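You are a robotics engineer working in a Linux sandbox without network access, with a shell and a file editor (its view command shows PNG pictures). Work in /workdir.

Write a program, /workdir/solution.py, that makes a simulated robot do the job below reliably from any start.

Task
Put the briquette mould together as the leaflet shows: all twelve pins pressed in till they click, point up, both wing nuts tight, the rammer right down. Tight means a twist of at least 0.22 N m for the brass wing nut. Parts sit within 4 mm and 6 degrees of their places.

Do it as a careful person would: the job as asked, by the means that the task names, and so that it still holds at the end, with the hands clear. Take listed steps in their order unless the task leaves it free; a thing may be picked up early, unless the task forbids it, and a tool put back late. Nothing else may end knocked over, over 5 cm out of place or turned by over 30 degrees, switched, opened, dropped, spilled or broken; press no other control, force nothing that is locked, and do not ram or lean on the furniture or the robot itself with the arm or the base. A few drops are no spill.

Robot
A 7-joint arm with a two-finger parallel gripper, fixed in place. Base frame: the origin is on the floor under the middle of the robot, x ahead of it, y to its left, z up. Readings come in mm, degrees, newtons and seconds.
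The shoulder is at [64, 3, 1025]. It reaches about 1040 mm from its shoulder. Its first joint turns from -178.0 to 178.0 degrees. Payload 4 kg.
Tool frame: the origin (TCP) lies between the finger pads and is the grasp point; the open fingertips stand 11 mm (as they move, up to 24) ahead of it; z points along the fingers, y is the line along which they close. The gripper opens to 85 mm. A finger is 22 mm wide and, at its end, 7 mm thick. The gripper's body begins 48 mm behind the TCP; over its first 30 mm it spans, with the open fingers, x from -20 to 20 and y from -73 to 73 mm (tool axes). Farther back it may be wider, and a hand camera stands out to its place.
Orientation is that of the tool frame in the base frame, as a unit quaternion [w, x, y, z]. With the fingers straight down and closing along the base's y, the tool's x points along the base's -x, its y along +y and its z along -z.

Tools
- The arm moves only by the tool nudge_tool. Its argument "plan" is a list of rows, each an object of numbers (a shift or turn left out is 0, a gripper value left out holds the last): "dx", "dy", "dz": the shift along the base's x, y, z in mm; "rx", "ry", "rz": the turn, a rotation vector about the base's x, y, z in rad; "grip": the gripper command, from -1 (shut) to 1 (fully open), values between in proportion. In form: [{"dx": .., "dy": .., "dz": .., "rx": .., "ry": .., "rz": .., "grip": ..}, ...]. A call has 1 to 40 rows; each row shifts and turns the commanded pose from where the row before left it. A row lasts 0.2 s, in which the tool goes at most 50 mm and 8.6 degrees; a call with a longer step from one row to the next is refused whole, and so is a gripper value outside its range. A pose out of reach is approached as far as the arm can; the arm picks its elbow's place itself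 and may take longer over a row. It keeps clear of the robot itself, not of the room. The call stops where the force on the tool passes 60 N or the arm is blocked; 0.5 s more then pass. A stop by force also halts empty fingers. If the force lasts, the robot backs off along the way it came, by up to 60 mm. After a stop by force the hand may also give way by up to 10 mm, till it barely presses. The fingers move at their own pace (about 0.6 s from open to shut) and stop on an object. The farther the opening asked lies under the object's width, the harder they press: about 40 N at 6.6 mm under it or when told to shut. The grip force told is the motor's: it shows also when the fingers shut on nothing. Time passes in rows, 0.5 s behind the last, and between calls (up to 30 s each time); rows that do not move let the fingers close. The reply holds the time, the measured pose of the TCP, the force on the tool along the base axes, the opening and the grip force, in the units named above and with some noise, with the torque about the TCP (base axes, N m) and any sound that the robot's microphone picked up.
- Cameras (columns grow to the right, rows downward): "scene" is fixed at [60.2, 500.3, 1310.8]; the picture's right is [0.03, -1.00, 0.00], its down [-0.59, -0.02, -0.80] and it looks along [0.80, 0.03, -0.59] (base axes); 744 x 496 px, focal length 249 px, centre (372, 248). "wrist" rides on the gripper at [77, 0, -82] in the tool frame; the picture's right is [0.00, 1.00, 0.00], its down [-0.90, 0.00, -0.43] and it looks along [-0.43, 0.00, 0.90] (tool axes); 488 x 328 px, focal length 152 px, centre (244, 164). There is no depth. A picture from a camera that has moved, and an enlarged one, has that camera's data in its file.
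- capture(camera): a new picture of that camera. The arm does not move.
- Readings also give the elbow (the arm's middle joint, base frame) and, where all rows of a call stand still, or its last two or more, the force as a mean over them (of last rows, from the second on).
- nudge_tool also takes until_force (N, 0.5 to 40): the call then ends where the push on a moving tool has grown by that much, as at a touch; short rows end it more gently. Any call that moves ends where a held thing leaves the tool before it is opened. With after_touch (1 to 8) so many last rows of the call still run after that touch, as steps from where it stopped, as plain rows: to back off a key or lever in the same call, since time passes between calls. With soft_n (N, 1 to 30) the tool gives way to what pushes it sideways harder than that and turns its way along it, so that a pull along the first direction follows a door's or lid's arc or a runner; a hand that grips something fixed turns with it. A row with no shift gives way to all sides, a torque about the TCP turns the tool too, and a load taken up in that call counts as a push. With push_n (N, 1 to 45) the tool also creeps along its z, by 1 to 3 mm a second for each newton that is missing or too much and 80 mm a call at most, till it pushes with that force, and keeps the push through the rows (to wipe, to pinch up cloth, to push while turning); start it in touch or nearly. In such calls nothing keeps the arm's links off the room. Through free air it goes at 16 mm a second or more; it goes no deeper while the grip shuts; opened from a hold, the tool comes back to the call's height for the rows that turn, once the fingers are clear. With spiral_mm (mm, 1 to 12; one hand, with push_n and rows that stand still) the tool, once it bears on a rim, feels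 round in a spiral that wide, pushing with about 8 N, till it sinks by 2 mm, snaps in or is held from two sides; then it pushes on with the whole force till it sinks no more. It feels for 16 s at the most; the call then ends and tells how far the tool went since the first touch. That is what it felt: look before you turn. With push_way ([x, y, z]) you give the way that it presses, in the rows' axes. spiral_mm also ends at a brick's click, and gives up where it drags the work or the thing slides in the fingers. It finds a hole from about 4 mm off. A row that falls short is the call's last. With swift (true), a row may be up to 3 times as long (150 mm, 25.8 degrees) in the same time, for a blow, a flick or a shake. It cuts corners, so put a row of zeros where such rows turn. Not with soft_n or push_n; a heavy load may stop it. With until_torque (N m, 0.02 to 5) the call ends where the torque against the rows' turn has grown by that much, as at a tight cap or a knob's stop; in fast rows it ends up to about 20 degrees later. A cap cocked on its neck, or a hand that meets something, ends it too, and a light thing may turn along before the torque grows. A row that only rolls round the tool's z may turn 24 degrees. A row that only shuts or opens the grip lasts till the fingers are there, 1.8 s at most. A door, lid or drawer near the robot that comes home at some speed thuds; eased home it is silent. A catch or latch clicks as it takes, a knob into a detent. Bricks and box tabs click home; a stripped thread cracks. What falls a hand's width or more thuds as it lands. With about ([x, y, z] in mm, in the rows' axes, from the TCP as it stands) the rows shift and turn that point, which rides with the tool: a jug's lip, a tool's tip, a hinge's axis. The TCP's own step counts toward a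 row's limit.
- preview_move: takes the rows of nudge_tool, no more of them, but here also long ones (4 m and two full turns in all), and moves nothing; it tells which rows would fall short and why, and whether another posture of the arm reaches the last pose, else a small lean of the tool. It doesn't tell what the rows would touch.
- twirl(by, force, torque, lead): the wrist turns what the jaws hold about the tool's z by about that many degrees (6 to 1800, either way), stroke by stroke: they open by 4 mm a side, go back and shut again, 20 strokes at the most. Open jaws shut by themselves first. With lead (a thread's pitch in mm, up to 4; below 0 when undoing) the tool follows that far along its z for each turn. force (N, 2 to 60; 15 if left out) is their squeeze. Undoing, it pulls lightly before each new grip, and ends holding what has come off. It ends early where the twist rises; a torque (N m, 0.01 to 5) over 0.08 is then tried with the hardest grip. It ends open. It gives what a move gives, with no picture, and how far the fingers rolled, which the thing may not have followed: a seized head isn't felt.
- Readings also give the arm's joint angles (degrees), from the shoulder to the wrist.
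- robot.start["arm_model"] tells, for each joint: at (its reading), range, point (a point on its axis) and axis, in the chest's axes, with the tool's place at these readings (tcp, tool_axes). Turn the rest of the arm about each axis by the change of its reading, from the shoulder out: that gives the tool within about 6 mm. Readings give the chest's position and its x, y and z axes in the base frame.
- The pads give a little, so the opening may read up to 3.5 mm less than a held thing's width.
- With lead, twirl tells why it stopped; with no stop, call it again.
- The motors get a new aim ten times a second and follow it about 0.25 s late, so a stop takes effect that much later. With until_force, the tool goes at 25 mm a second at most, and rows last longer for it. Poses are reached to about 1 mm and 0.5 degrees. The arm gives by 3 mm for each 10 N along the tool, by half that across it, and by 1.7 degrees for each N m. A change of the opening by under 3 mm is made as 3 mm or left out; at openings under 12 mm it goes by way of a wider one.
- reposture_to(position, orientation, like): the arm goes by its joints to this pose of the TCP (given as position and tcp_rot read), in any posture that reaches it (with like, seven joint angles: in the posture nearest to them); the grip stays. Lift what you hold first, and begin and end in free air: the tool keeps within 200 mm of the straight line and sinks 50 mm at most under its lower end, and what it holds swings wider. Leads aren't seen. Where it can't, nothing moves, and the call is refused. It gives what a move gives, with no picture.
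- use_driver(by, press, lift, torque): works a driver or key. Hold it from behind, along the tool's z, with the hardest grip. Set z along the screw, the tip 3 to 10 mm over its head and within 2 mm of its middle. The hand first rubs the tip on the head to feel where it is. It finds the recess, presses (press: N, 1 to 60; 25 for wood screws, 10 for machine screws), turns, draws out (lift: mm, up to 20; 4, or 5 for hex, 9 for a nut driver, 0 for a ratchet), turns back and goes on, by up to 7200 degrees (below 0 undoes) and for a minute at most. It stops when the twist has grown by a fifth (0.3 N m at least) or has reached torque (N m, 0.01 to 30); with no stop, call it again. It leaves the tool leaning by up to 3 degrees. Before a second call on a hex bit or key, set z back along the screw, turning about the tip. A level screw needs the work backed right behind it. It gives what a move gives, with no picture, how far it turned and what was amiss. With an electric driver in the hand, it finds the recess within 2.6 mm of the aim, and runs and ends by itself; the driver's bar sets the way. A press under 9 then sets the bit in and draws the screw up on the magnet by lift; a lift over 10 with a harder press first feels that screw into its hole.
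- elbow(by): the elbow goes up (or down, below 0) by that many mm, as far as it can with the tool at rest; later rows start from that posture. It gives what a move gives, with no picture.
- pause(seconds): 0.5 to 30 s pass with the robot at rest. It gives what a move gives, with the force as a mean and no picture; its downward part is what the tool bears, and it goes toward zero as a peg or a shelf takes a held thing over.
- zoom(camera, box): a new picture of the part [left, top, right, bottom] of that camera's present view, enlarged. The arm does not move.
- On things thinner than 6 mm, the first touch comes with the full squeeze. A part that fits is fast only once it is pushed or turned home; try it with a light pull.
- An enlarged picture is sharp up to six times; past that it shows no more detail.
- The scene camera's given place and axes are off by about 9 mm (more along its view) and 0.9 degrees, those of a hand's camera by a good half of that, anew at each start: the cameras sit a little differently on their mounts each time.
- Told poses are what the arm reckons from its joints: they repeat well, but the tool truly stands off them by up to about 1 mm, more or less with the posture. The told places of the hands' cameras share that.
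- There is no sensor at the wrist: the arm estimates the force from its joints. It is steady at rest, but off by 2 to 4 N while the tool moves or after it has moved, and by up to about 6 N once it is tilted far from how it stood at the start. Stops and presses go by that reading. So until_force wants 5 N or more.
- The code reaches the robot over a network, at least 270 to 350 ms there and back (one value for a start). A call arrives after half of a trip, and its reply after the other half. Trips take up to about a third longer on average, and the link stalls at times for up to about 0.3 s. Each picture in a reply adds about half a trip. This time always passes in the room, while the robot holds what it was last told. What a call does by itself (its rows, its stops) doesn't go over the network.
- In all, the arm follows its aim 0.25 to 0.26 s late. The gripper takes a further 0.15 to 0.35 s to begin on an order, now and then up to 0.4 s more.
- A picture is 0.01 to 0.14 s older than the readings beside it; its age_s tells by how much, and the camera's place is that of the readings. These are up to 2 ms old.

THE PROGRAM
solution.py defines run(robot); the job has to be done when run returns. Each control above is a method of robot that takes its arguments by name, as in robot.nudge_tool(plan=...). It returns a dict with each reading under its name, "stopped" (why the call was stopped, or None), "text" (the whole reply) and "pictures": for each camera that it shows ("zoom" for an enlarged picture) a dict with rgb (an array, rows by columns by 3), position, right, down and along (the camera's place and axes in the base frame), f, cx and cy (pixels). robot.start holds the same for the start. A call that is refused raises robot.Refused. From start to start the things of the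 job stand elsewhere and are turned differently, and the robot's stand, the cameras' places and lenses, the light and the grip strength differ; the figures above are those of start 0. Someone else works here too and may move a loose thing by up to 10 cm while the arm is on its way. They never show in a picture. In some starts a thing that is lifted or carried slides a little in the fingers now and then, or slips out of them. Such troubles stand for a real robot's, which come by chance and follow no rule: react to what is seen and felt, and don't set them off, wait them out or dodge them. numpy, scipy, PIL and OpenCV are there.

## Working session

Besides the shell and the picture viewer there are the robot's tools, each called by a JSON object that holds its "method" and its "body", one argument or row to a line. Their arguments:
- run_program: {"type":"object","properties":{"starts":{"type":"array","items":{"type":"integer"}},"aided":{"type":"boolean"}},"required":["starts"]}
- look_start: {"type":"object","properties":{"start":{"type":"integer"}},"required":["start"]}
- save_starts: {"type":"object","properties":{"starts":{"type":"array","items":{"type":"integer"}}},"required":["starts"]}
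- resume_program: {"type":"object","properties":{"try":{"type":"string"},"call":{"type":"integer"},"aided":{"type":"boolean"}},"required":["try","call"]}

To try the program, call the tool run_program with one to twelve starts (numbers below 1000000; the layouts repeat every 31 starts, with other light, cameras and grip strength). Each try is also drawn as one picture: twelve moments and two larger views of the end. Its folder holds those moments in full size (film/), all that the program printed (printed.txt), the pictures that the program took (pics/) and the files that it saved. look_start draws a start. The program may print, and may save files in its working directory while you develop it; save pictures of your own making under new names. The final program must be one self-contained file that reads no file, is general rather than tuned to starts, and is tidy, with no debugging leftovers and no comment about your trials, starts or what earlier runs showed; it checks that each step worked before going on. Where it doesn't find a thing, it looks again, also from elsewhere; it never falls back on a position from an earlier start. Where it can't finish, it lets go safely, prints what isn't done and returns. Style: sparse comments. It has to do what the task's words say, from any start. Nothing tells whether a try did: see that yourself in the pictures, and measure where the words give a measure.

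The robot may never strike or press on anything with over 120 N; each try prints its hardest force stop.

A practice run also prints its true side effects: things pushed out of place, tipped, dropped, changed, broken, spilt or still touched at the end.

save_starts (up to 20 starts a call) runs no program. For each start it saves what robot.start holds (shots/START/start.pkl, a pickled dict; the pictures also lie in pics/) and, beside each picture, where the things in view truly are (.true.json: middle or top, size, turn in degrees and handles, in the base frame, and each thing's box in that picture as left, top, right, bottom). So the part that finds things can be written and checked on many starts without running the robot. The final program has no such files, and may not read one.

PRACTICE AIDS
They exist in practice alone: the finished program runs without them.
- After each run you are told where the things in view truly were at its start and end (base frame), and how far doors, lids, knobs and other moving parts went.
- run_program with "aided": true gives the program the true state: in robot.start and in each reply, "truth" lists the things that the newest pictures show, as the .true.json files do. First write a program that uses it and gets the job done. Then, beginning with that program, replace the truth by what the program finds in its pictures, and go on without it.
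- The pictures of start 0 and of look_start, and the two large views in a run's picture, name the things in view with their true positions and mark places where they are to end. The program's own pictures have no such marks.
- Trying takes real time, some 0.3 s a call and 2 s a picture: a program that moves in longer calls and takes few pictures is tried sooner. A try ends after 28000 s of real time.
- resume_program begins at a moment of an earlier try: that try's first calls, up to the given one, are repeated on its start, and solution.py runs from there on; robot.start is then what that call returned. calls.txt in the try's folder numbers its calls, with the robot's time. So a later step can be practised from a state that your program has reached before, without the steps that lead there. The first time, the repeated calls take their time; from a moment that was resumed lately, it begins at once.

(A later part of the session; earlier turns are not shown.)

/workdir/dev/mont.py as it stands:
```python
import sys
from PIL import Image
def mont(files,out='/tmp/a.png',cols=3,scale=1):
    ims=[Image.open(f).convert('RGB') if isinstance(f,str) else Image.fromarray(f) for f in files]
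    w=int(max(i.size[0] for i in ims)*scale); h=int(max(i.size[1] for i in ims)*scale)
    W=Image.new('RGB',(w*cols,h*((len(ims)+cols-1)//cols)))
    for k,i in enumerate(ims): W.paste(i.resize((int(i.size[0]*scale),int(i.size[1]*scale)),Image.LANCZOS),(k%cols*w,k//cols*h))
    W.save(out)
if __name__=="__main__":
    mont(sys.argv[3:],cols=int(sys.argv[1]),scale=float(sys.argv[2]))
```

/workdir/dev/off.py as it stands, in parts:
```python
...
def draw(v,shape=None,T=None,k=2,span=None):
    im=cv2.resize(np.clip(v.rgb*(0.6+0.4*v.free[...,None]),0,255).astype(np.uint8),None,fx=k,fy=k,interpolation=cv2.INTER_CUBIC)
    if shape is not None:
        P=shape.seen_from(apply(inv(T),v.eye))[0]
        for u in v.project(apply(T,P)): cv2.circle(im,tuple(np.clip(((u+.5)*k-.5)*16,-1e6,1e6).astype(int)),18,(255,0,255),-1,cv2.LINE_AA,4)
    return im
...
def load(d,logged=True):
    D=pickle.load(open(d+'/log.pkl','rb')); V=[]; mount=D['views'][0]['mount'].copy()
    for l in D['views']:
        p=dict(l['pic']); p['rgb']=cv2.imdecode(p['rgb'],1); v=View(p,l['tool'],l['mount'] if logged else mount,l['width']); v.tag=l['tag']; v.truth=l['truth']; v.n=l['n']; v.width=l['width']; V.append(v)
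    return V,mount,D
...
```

{"method": "run_program", "body": {
  "starts": [0,5,7,13],
  "aided": true
}}

```text
start 0: the program ran to its end; ended at 323 s after 160 calls; force stops 0; side effects: none; picture: runs/010_start0/film.png
truly, at the start (base frame, mm): briquette lifter middle [725.0, 237.0, 767.0], turned -45.0 degrees; mould barrel middle [924.0, 195.0, 784.0], turned -51.0 degrees; coal rammer middle [517.0, 704.0, 805.0], turned -73.0 degrees; core pin middle [322.0, 562.0, 789.0], turned -45.0 degrees; core pin middle [353.0, 531.0, 789.0], turned -45.0 degrees; core pin middle [384.0, 500.0, 789.0], turned -45.0 degrees; core pin middle [415.0, 469.0, 789.0], turned -45.0 degrees; core pin middle [357.0, 598.0, 789.0], turned -45.0 degrees; core pin middle [388.0, 567.0, 789.0], turned -45.0 degrees; core pin middle [419.0, 535.0, 789.0], turned -45.0 degrees; core pin middle [450.0, 504.0, 789.0], turned -45.0 degrees; core pin middle [392.0, 633.0, 789.0], turned -45.0 degrees; core pin middle [423.0, 602.0, 789.0], turned -45.0 degrees; core pin middle [454.0, 571.0, 789.0], turned -45.0 degrees; core pin middle [486.0, 540.0, 789.0], turned -45.0 degrees; brass wing nut middle [751.0, 35.0, 746.0], turned 120.0 degrees
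truly, at the end (base frame, mm): briquette lifter middle [725.0, 237.0, 767.0], turned -45.0 degrees; mould barrel middle [924.0, 195.0, 784.0], turned -51.0 degrees; coal rammer middle [517.0, 704.0, 805.0], turned -73.0 degrees; core pin middle [573.0, 374.0, 794.0], turned -45.0 degrees; core pin middle [558.0, 389.0, 794.0], turned -45.0 degrees; core pin middle [573.0, 405.0, 794.0], turned -45.0 degrees; core pin middle [588.0, 389.0, 794.0], turned -45.0 degrees; core pin middle [559.0, 423.0, 794.0], turned -47.0 degrees; core pin middle [607.0, 375.0, 794.0], turned -42.0 degrees; core pin middle [586.0, 423.0, 794.0], turned -43.0 degrees; core pin middle [606.0, 403.0, 794.0], turned -47.0 degrees; core pin middle [392.0, 633.0, 789.0], turned -45.0 degrees; core pin middle [481.0, 647.0, 753.0], turned -117.0 degrees; core pin middle [539.0, 403.0, 794.0], turned -123.0 degrees; core pin middle [587.0, 356.0, 794.0], turned -47.0 degrees; brass wing nut middle [751.0, 35.0, 746.0], turned 120.0 degrees
Traceback (most recent call last):
  File "solution.py", line 893, in guarded
    try: body(Spy(robot))
         ~~~~^^^^^^^^^^^^
  File "solution.py", line 898, in body
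    j=Job(robot); j.find_base(); j.calibrate(); j.press_pins()
                                                ~~~~~~~~~~~~^^
  File "solution.py", line 862, in press_pins
    raise Trouble("pin")
<run_path>.Trouble: pin

start 5: the program ran to its end; ended at 151 s after 72 calls; force stops 0; side effects: none; picture: runs/010_start5/film.png
truly, at the start (base frame, mm): briquette lifter middle [689.0, 272.0, 767.0], turned -45.0 degrees; mould barrel middle [926.0, 188.0, 784.0], turned 51.0 degrees; coal rammer middle [505.0, 673.0, 805.0], turned 163.0 degrees; core pin middle [286.0, 598.0, 789.0], turned -45.0 degrees; core pin middle [317.0, 566.0, 789.0], turned -45.0 degrees; core pin middle [349.0, 535.0, 789.0], turned -45.0 degrees; core pin middle [380.0, 504.0, 789.0], turned -45.0 degrees; core pin middle [322.0, 633.0, 789.0], turned -45.0 degrees; core pin middle [353.0, 602.0, 789.0], turned -45.0 degrees; core pin middle [384.0, 571.0, 789.0], turned -45.0 degrees; core pin middle [415.0, 540.0, 789.0], turned -45.0 degrees; core pin middle [357.0, 668.0, 789.0], turned -45.0 degrees; core pin middle [388.0, 637.0, 789.0], turned -45.0 degrees; core pin middle [419.0, 606.0, 789.0], turned -45.0 degrees; core pin middle [450.0, 575.0, 789.0], turned -45.0 degrees; brass wing nut middle [770.0, 121.0, 755.0], turned 13.0 degrees
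truly, at the end (base frame, mm): briquette lifter middle [689.0, 272.0, 767.0], turned -45.0 degrees; mould barrel middle [926.0, 188.0, 784.0], turned 51.0 degrees; coal rammer middle [505.0, 673.0, 805.0], turned 163.0 degrees; core pin middle [538.0, 409.0, 794.0], turned -45.0 degrees; core pin middle [523.0, 425.0, 794.0], turned -45.0 degrees; core pin middle [538.0, 441.0, 794.0], turned -45.0 degrees; core pin middle [553.0, 425.0, 794.0], turned -45.0 degrees; core pin middle [322.0, 633.0, 789.0], turned -45.0 degrees; core pin middle [353.0, 602.0, 789.0], turned -45.0 degrees; core pin middle [384.0, 571.0, 789.0], turned -45.0 degrees; core pin middle [436.0, 527.0, 768.0], turned -129.0 degrees; core pin middle [357.0, 668.0, 789.0], turned -45.0 degrees; core pin middle [388.0, 637.0, 789.0], turned -45.0 degrees; core pin middle [419.0, 606.0, 789.0], turned -45.0 degrees; core pin middle [450.0, 575.0, 789.0], turned -45.0 degrees; brass wing nut middle [768.0, 120.0, 755.0], turned 13.0 degrees
Traceback (most recent call last):
  File "solution.py", line 893, in guarded
    try: body(Spy(robot))
         ~~~~^^^^^^^^^^^^
  File "solution.py", line 898, in body
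    j=Job(robot); j.find_base(); j.calibrate(); j.press_pins()
                                                ~~~~~~~~~~~~^^
  File "solution.py", line 862, in press_pins
    raise Trouble("pin")
<run_path>.Trouble: pin

start 7: the program ran to its end; ended at 345 s after 171 calls; force stops 0; side effects: bm pin9 is still touched; picture: runs/010_start7/film.png
truly, at the start (base frame, mm): briquette lifter middle [689.0, 202.0, 767.0], turned -45.0 degrees; mould barrel middle [946.0, 167.0, 784.0], turned 155.0 degrees; coal rammer middle [507.0, 651.0, 805.0], turned 73.0 degrees; core pin middle [286.0, 527.0, 789.0], turned -45.0 degrees; core pin middle [317.0, 496.0, 789.0], turned -45.0 degrees; core pin middle [348.0, 465.0, 789.0], turned -45.0 degrees; core pin middle [380.0, 434.0, 789.0], turned -45.0 degrees; core pin middle [322.0, 562.0, 789.0], turned -45.0 degrees; core pin middle [353.0, 531.0, 789.0], turned -45.0 degrees; core pin middle [384.0, 500.0, 789.0], turned -45.0 degrees; core pin middle [415.0, 469.0, 789.0], turned -45.0 degrees; core pin middle [357.0, 598.0, 789.0], turned -45.0 degrees; core pin middle [388.0, 567.0, 789.0], turned -45.0 degrees; core pin middle [419.0, 535.0, 789.0], turned -45.0 degrees; core pin middle [450.0, 504.0, 789.0], turned -45.0 degrees; brass wing nut middle [787.0, 53.0, 755.0], turned 131.0 degrees
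truly, at the end (base frame, mm): briquette lifter middle [689.0, 202.0, 767.0], turned -45.0 degrees; mould barrel middle [946.0, 167.0, 784.0], turned 155.0 degrees; coal rammer middle [507.0, 651.0, 805.0], turned 73.0 degrees; core pin middle [538.0, 339.0, 794.0], turned -45.0 degrees; core pin middle [523.0, 354.0, 794.0], turned -36.0 degrees; core pin middle [537.0, 369.0, 794.0], turned -45.0 degrees; core pin middle [553.0, 354.0, 794.0], turned -45.0 degrees; core pin middle [524.0, 388.0, 794.0], turned -48.0 degrees; core pin middle [572.0, 340.0, 794.0], turned -42.0 degrees; core pin middle [551.0, 388.0, 794.0], turned -42.0 degrees; core pin middle [572.0, 368.0, 794.0], turned -48.0 degrees; core pin middle [521.0, 349.0, 851.0], turned -59.0 degrees; core pin middle [525.0, 320.0, 794.0], turned -41.0 degrees; core pin middle [504.0, 369.0, 794.0], turned -41.0 degrees; core pin middle [551.0, 320.0, 794.0], turned -48.0 degrees; brass wing nut middle [789.0, 51.0, 755.0], turned 130.0 degrees
Traceback (most recent call last):
  File "solution.py", line 893, in guarded
    try: body(Spy(robot))
         ~~~~^^^^^^^^^^^^
  File "solution.py", line 898, in body
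    j=Job(robot); j.find_base(); j.calibrate(); j.press_pins()
                                                ~~~~~~~~~~~~^^
  File "solution.py", line 862, in press_pins
    raise Trouble("pin")
<run_path>.Trouble: pin

start 13: the program ran to its end; ended at 317 s after 158 calls; force stops 0; side effects: none; picture: runs/010_start13/film.png
truly, at the start (base frame, mm): briquette lifter middle [583.0, 237.0, 767.0], turned -45.0 degrees; mould barrel middle [778.0, 248.0, 784.0], turned -45.0 degrees; coal rammer middle [391.0, 704.0, 805.0], turned -101.0 degrees; core pin middle [180.0, 562.0, 789.0], turned -45.0 degrees; core pin middle [211.0, 531.0, 789.0], turned -45.0 degrees; core pin middle [242.0, 500.0, 789.0], turned -45.0 degrees; core pin middle [273.0, 469.0, 789.0], turned -45.0 degrees; core pin middle [215.0, 598.0, 789.0], turned -45.0 degrees; core pin middle [247.0, 566.0, 789.0], turned -45.0 degrees; core pin middle [278.0, 535.0, 789.0], turned -45.0 degrees; core pin middle [309.0, 504.0, 789.0], turned -45.0 degrees; core pin middle [251.0, 633.0, 789.0], turned -45.0 degrees; core pin middle [282.0, 602.0, 789.0], turned -45.0 degrees; core pin middle [313.0, 571.0, 789.0], turned -45.0 degrees; core pin middle [344.0, 540.0, 789.0], turned -45.0 degrees; brass wing nut middle [610.0, 74.0, 755.0], turned -131.0 degrees
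truly, at the end (base frame, mm): briquette lifter middle [583.0, 237.0, 767.0], turned -45.0 degrees; mould barrel middle [778.0, 248.0, 784.0], turned -45.0 degrees; coal rammer middle [391.0, 704.0, 805.0], turned -101.0 degrees; core pin middle [445.0, 424.0, 794.0], turned -42.0 degrees; core pin middle [417.0, 389.0, 794.0], turned -45.0 degrees; core pin middle [432.0, 405.0, 794.0], turned -45.0 degrees; core pin middle [447.0, 389.0, 794.0], turned -45.0 degrees; core pin middle [398.0, 403.0, 794.0], turned -43.0 degrees; core pin middle [417.0, 423.0, 794.0], turned -47.0 degrees; core pin middle [465.0, 403.0, 794.0], turned -48.0 degrees; core pin middle [431.0, 374.0, 794.0], turned -45.0 degrees; core pin middle [417.0, 356.0, 794.0], turned -42.0 degrees; core pin middle [398.0, 375.0, 794.0], turned -49.0 degrees; core pin middle [445.0, 355.0, 794.0], turned -48.0 degrees; core pin middle [465.0, 375.0, 794.0], turned -43.0 degrees; brass wing nut middle [608.0, 71.0, 755.0], turned -131.0 degrees
```

```bash
cd /workdir; cut -c1-170 runs/010_start0/notes.txt | grep -v -e File -e '^ ' | grep -v -e grip -e over | head -70; for s in 5 7; do echo == $s; grep '^\[' runs/010_start$s/notes.txt | cut -c1-220 | tail -14; done; grep -h press runs/010_start13/notes.txt | cut -c1-100
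```

```text
[3 12] wrist [574.7 390.3 758.9] y135.1 l0.9 1.0
[11 30] cal [572.6 389.2 760.6] y-44.9 l0.0 1.0 [ 0.  -2.5 -0.1 -0.4 -0.4  0.1]
[17 45] cal [572.6 389.1 760.4] y-44.9 l0.0 0.99 [-1.1 -2.6 -0.1 -0.4 -0.2  0.1]
[19 50] touch 5.96 [572.6 389.1 766.4] y-44.9 l0.0
[22 54] rack [403.7 552.5 831.4] y135.0 l0.0 0.79 [403.6 551.  789. ]
[24 57] pin [ 0.2 -1.4 -0. ] 0.08 0.94 tilt 0 [([415.0, 469.0, 789.0], -45.0, 0)]
[29 67] base [ 0.3  0.1 -0. ] 0.96
[29 67]    truth [([586.0, 388.0, 837.0], -45.0, 1)] 836.46
[31 72] press 0 True snap [ 1.3  0.1 -0.3] 0.05 [-1.4, -2.1, 3.3] stopped in row 11: the force on the tool changed by as much as was asked; the commanded pose now lies on
[35 79] pin [-0.2 -1.1  0. ] 0.11 0.97 tilt 0 [([384.0, 500.0, 789.0], -45.0, 0)]
[40 88] base [-0.1 -0.   0. ] 0.95
[40 88]    truth [([572.0, 403.0, 838.0], -45.0, 0)] 836.76
[42 92] press 1 True snap [ 0.5  1.4 -0.6] -0.13 [0.6, -2.3, 3.1] stopped in row 12: the force on the tool changed by as much as was asked; the commanded pose now lies on
[46 100] pin [ 0.1 -1.6 -0. ] 0.05 0.98 tilt 0 [([353.0, 531.0, 789.0], -45.0, 0)]
[51 109] base [-0.1  0.1  0. ] 0.98
[51 109]    truth [([556.0, 388.0, 837.0], -45.0, 0)] 835.86
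[53 114] press 2 True snap [ 2.1  0.  -1.7] 0.0 [2.8, -0.9, -0.6] stopped in row 12: the force on the tool changed by as much as was asked; the commanded pose now lies on
[57 121] pin [-0.2 -1.3 -0. ] 0.05 0.9 tilt 0 [([322.0, 562.0, 789.0], -45.0, 0)]
[62 130] base [-0.1  0.   0. ] 0.97
[62 130]    truth [([572.0, 372.0, 838.0], -45.0, 0)] 837.76
[64 135] press 3 True snap [ 0.6  2.1 -1.5] -0.2 [-1.0, 2.3, 0.7] stopped in row 12: the force on the tool changed by as much as was asked; the commanded pose now lies on
[68 142] pin [ 0.3 -1.3 -0. ] 0.05 0.92 tilt 0 [([450.0, 504.0, 789.0], -45.0, 0)]
[73 151] base [-0.6 -1.4  0.6] 0.82
[73 151]    truth [([605.0, 401.0, 838.0], -45.0, 0)] 837.46
[75 156] press 5 True snap [ 1.2  0.9 -0.7] -0.03 [1.9, -1.4, 2.6] stopped in row 11: the force on the tool changed by as much as was asked; the commanded pose now lies o
[79 162] pin [-0.1 -1.5 -0. ] 0.05 0.96 tilt 0 [([419.0, 535.0, 789.0], -45.0, 0)]
[84 171] base [-0.   0.1 -0.5] 0.81
[84 171]    truth [([586.0, 422.0, 837.0], -45.0, 0)] 836.16
[86 176] press 6 True snap [ 0.9  1.6 -0.7] -0.03 [1.6, -0.6, 1.0] stopped in row 12: the force on the tool changed by as much as was asked; the commanded pose now lies o
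[90 183] pin [ 0.2 -1.4 -0. ] 0.04 0.93 tilt 0 [([388.0, 567.0, 789.0], -45.0, 0)]
[95 192] base [ 1.1  1.3 -0.3] 1.0
[95 192]    truth [([605.0, 375.0, 837.0], -44.0, 0)] 836.46
[97 197] press 4 True snap [ 1.3 -0.4 -1.6] -0.1 [0.6, -2.1, -1.8] stopped in row 12: the force on the tool changed by as much as was asked; the commanded pose now lies o
[101 206] pin [-0.6 -1.4 -0. ] 0.04 0.96 tilt 0 [([357.0, 598.0, 789.0], -45.0, 0)]
[106 215] base [-0.2  0.1  0.1] 1.0
[106 215]    truth [([560.0, 424.0, 838.0], -45.0, 0)] 837.57
[108 220] press 7 True snap [ 0.3  0.5 -0.8] 0.06 [-4.3, -1.4, 2.4] stopped in row 12: the force on the tool changed by as much as was asked; the commanded pose now lies 
[112 226] pin [-0.1 -1.4 -0. ] 0.1 0.97 tilt 0 [([486.0, 540.0, 789.0], -45.0, 0)]
[117 235] base [-0.2 -0.2 -0. ] 0.98
[117 235]    truth [([588.0, 356.0, 837.0], -45.0, 0)] 836.46
[119 240] press 11 True snap [ 0.2  1.  -0.7] -0.03 [-1.5, -1.9, 0.8] stopped in row 12: the force on the tool changed by as much as was asked; the commanded pose now lie
[123 247] pin [ 0.1 -1.1 -0. ] 0.03 0.9 tilt 6 [([454.0, 571.0, 789.0], -45.0, 0)]
[128 257] base [ 0.5  0.3 -0. ] 0.98
[128 257]    truth [([539.0, 404.0, 838.0], -123.0, 0)] 837.06
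[130 262] press 8 True snap [ 0.9 -0.2 -0.4] 0.15 [-1.2, -3.6, 1.2] stopped in row 12: the force on the tool changed by as much as was asked; the commanded pose now lies 
[134 269] pin [ 0.  -1.2 -0. ] 0.01 0.98 tilt 6 [([423.0, 602.0, 789.0], -45.0, 0)]
[139 278] base [-0.  -0.1 -0. ] 1.0
[139 278]    truth [] 836.76
[141 283] press 10 False  [ -0.5   0.3 -21.5] -0.5 [-1.9, -3.3, -1.3] None
[144 289] press 10 False  [  1.9  -0.1 -21.1] -0.9 [-0.5, -3.4, 0.7] None
[147 295] press 10 False  [  1.1   1.9 -20.4] -1.6 [-1.5, -4.9, 1.5] None
[150 302] press 10 False  [ -1.1   1.2 -19.6] -2.4 [-0.9, -1.6, 0.9] None
[153 308] press 10 False  [ -2.3  -0.4 -19.7] -2.3 [0.2, -1.4, 1.9] None
[156 314] press 10 False  [ -0.7  -1.8 -19.1] -2.9 [-0.5, -1.7, -0.5] None
[159 320] press 10 False  [  0.9  -1.4 -18.4] -3.6 [-0.4, -2.5, 0.3] None
[160 322] Traceback (most recent call last):
<run_path>.Trouble: pin

== 5
[50 109] over 2 11.5 [-0.4  0.3 -0.2 -0.1  0.1  0.1]
[51 109] base [-0.1 -0.  -0.1] 0.98
[51 109]    truth [([522.0, 425.0, 838.0], -45.0, 0)] 836.66
[53 114] press 2 True snap [ 2.9  0.3 -5.2] 0.12 [0.1, -0.8, 0.4] stopped in row 12: the force on the tool changed by as much as was asked; the commanded pose now lies on the row's line, as far along as the tool got
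[57 122] pin [-0.8 -0.3 -0. ] 0.04 0.99 tilt 0 [([286.0, 598.0, 789.0], -45.0, 0)]
[59 126] grip 11.5 [ 0.6  0.3 -0.1 -0.1 -0.1 -0.1] [1.4, -1.5, 1.1]
[61 131] over 3 11.5 [ 0.3  0.1 -0.8 -0.2 -0.1 -0.1]
[62 131] base [ 0.1 -0.1  0.1] 0.98
[62 131]    truth [([538.0, 409.0, 837.0], -45.0, 0)] 836.06
[64 136] press 3 True snap [ 0.   1.3 -3.8] 0.17 [0.9, 1.4, -2.4] stopped in row 12: the force on the tool changed by as much as was asked; the commanded pose now lies on the row's line, as far along as the tool got
[68 144] pin [-0.9 -0.1 -0. ] 0.06 0.97 tilt 0 [([415.0, 540.0, 789.0], -45.0, 0)]
[70 148] grip 12.0 [-0.1 -0.2  2.1 -0.   0.2 -0.1] [1.8, -0.6, 1.4]
[72 151] STOP stopped in row 6: the held thing left the tool; the commanded pose is now the measured one 0.0
[72 151] Traceback (most recent call last):
== 7
[141 284] press 10 True snap [ 0.1  1.4 -3. ] -0.15 [0.4, 3.2, -2.9] stopped in row 12: the force on the tool changed by as much as was asked; the commanded pose now lies on the row's line, as far along as the tool got
[145 291] pin [-1.2 -0.9 -0. ] 0.11 0.92 tilt 0 [([357.0, 598.0, 789.0], -45.0, 0)]
[147 295] grip 12.0 [0.  0.2 2.1 0.  0.  0.1] [-0.2, 1.8, 0.7]
[149 300] over 9 12.0 [-0.7 -0.2  2.  -0.  -0.   0.1]
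[150 300] base [-0.2 -0.1 -0. ] 0.97
[150 300]    truth [([503.0, 340.0, 840.0], -45.0, 0)] 838.86
[152 305] press 9 True  [4.2 2.  0.7] 0.02 [-0.2, 0.0, -2.0] stopped in row 12: the force on the tool changed by as much as was asked; the commanded pose now lies on the row's line, as far along as the tool got
[155 311] press 9 True  [6.  2.7 7.1] -0.1 [-1.2, 2.5, 0.4] stopped in row 11: the force on the tool changed by as much as was asked; the commanded pose now lies on the row's line, as far along as the tool got
[158 317] press 9 True  [7.5 3.3 5.7] -0.15 [0.3, 1.7, 1.2] stopped in row 12: the force on the tool changed by as much as was asked; the commanded pose now lies on the row's line, as far along as the tool got
[161 323] press 9 True  [4.4 5.2 3.2] -0.07 [-0.8, -0.3, 0.0] stopped in row 12: the force on the tool changed by as much as was asked; the commanded pose now lies on the row's line, as far along as the tool got
[164 329] press 9 True  [ 3.5  2.2 -1.8] 0.1 [-1.2, -0.6, -0.5] stopped in row 12: the force on the tool changed by as much as was asked; the commanded pose now lies on the row's line, as far along as the tool got
[167 336] press 9 False  [ -2.   -3.  -20.5] -1.5 [-3.1, -1.5, 4.3] None
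[170 343] press 9 False  [  1.8  -2.1 -17.8] -4.2 [-3.1, -0.6, 5.4] None
[171 345] Traceback (most recent call last):
[31 69] press 0 True snap [ 1.2  0.4 -1.4] 0.18 [1.7, -0.4, -0.6] stopped in row 12: the force on th
[42 91] press 1 True snap [ 0.1  2.2 -2.1] -0.08 [0.4, 2.3, -3.6] stopped in row 12: the force on th
[53 112] press 2 True snap [ 1.9  0.6 -0.7] -0.03 [1.5, -0.8, -2.3] stopped in row 12: the force on 
[64 133] press 3 True snap [ 0.4  1.4 -0.7] -0.03 [0.0, -0.2, -0.5] stopped in row 11: the force on 
[75 154] press 6 True snap [ 1.4  2.3 -1.1] -0.11 [0.1, 0.5, -0.7] stopped in row 12: the force on t
[86 174] press 5 True snap [ 2.1  1.3 -1.2] -0.02 [2.1, -1.1, -1.4] stopped in row 12: the force on 
[97 196] press 7 True snap [-0.5  1.5 -1. ] -0.22 [-0.7, -0.2, -2.4] stopped in row 12: the force on
[108 218] press 4 True snap [ 0.7 -0.6 -3.1] -0.05 [1.8, -2.1, -5.3] stopped in row 12: the force on
[119 239] press 8 True snap [ 0.6  0.4 -1.6] -0.1 [0.3, -1.0, -3.5] stopped in row 12: the force on 
[130 262] press 11 True snap [-0.5  0.7 -2.8] 0.13 [-0.7, -0.2, -5.1] stopped in row 12: the force o
[141 284] press 9 True snap [ 0.3  0.7 -2.9] 0.24 [-0.6, -0.9, -4.7] stopped in row 12: the force on
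[152 306] press 10 True snap [ 0.1  1.4 -2.7] 0.03 [-0.5, 0.9, -4.6] stopped in row 12: the force on
```

```bash
cd /workdir && cat > dev/calls.py <<'EOF'
import pickle,sys,numpy as np
D=pickle.load(open(sys.argv[1]+'/log.pkl','rb')); a,b=int(sys.argv[2]),int(sys.argv[3]); name=sys.argv[4] if len(sys.argv)>4 else None; prev=None
for n,nm,kw,r in D['calls']:
    T=[(tuple(int(x) for x in t['centre']),int(t['yaw']),t['tilt']) for t in r.get('truth',[]) if name and name in t['name']]
    if a<=n<=b:
        d=np.sum([[w.get(k,0) for k in('dx','dy','dz')] for w in kw['plan']],0).round(0) if 'plan' in kw else ''
        print(n,nm[:5],len(kw.get('plan',[])),d,{k:v for k,v in kw.items() if k not in('plan','camera','box')} or '',r.get('time_s',''),r.get('position',''),r.get('force',''),r.get('gripper_width',''),r.get('finger_force',''),r.get('heard',''),(r.get('stopped') or '')[8:55],[t for t in T if prev is None or t not in prev][:3] or '')
    prev=T
EOF
python dev/calls.py runs/010_start0 135 141 pin; echo; python dev/calls.py runs/010_start5 69 72 pin; echo; python dev/calls.py runs/010_start7 146 160 pin; grep -h ' grip' runs/010_start*/notes.txt | awk '{printf "%s ",$4}'; python - <<'EOF'
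exec(open('/workdir/dev/off.py').read())
ims=[]
for s,ns in ((0,(128,134,139)),(7,(150,)),(13,(150,156,158)),(5,(68,))):
    V,_,D=load('runs/010_start%d'%s); ims+=[draw(min(V,key=lambda v:abs(v.n-n)),k=1) for n in ns]
mont(ims,cols=4)
EOF
```

```text
135 nudge 4 [  0.  -1. -60.]  271.1 [420.2, 597.9, 826.4] [-1.1, -3.1, 0.7] 27.5 0.1   
136 nudge 2 [0. 0. 0.]  272.6 [420.1, 597.9, 826.3] [-1.0, -3.2, 0.8] 11.6 40.1   [((423, 602, 790), -45, 1)]
137 nudge 4 [  0.   0. 100.]  274.3 [419.9, 597.7, 925.0] [-0.3, -1.1, -0.3] 0.0 32.5  in row 4: the held thing left the tool; the com [((484, 651, 753), -116, 90)]
138 nudge 14 [ 137. -247.  -51.]  277.9 [557.5, 350.4, 874.2] [-0.6, -1.8, 0.2] 0.0 32.4   [((481, 647, 753), -117, 90)]
139 zoom 0          
140 nudge 1 [-1.  0. -8.]  279.5 [556.6, 350.6, 865.9] [-1.6, -1.4, 1.9] 0.0 32.3   
141 nudge 12 [  0.   0. -58.] {'until_force': 22} 282.7 [556.4, 350.9, 808.8] [-1.9, -3.3, -1.3] 0.0 32.1   

69 nudge 4 [ -1.  -0. -60.]  146.0 [418.7, 540.5, 829.6] [2.8, -0.6, 0.7] 27.6 0.0   
70 nudge 2 [0. 0. 0.]  147.6 [418.8, 540.6, 830.1] [1.8, -0.6, 1.4] 12.0 32.8   [((415, 539, 789), -45, 0)]
71 nudge 4 [  0.   0. 100.]  149.2 [418.5, 540.5, 929.7] [0.7, 0.5, 1.0] 12.0 32.6   [((415, 539, 889), -45, 0)]
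72 nudge 12 [ 156. -102.  -50.]  151.2 [535.0, 465.4, 963.4] [0.2, -1.1, 2.9] 0.0 26.3 thud in row 6: the held thing left the tool; the com [((439, 534, 769), -134, 90)]

146 nudge 4 [ -1.  -1. -60.]  293.2 [353.4, 596.1, 829.7] [-0.1, 1.7, 0.4] 27.5 0.0   
147 nudge 2 [0. 0. 0.]  294.8 [353.5, 596.2, 830.1] [-0.2, 1.8, 0.7] 12.0 40.0   
148 nudge 4 [  0.   0. 100.]  296.4 [353.5, 595.7, 929.9] [-1.1, 1.1, -0.4] 12.0 39.6   [((357, 597, 889), -45, 0)]
149 nudge 14 [ 147. -257.  -50.]  300.0 [499.7, 338.6, 880.1] [0.2, 1.0, 1.9] 12.0 39.7   [((503, 340, 839), -45, 0)]
150 zoom 0          [((503, 340, 840), -45, 0)]
151 nudge 1 [ 0.  0. -8.]  301.6 [500.9, 338.9, 872.9] [-0.7, 1.0, 1.0] 12.0 40.0   [((504, 340, 832), -45, 0)]
152 nudge 12 [  0.   0. -58.] {'until_force': 22} 304.9 [504.4, 340.7, 834.8] [-0.2, 0.0, -2.0] 11.5 39.9  in row 12: the force on the tool changed by as  [((524, 388, 794), -48, 0), ((506, 341, 801), -50, 4)]
153 nudge 5 [-1. -0. 40.]  306.7 [504.5, 340.5, 875.8] [-0.8, 1.1, -0.4] 11.5 39.5   [((506, 341, 842), -50, 4)]
154 nudge 1 [-2. -2. -5.]  307.8 [502.0, 338.6, 870.7] [0.6, 1.9, -0.5] 11.5 39.9   [((504, 339, 837), -50, 4)]
155 nudge 12 [  0.   0. -58.] {'until_force': 22} 310.8 [506.2, 341.4, 841.2] [-1.2, 2.5, 0.4] 11.5 39.5  in row 11: the force on the tool changed by as  [((507, 341, 808), -51, 11)]
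156 nudge 4 [ 2.  2. 34.]  312.4 [508.2, 343.5, 875.1] [0.7, 1.2, -1.3] 11.5 39.8   [((509, 343, 842), -51, 11)]
157 nudge 1 [-7. -3. -5.]  313.4 [501.6, 339.8, 870.6] [-0.3, 1.2, 1.6] 11.5 40.1   [((502, 340, 838), -51, 11)]
158 nudge 12 [  0.   0. -58.] {'until_force': 22} 316.6 [507.7, 342.0, 839.8] [0.3, 1.7, 1.2] 11.5 39.9  in row 12: the force on the tool changed by as  [((523, 354, 794), -45, 2), ((507, 342, 808), -52, 19)]
159 nudge 4 [ 7.  3. 35.]  318.2 [514.7, 344.8, 875.4] [-1.8, 1.5, -1.5] 11.5 39.8   [((514, 344, 844), -52, 19)]
160 nudge 2 [-16.  -4.  -5.]  319.5 [499.3, 340.3, 871.0] [-1.1, 1.6, -0.9] 11.5 39.8   [((499, 340, 840), -52, 19)]
11.6 11.6 11.6 11.6 11.9 11.9 11.9 11.9 11.9 11.6 11.6 11.5 11.5 11.5 11.5 12.2 12.2 12.2 12.2 12.2 12.2 12.2 12.2 11.5 11.5 11.5 11.5 12.0 11.5 11.5 11.5 11.5 12.0 12.0 12.0 12.0 12.0 12.0 12.0 12.0 
```

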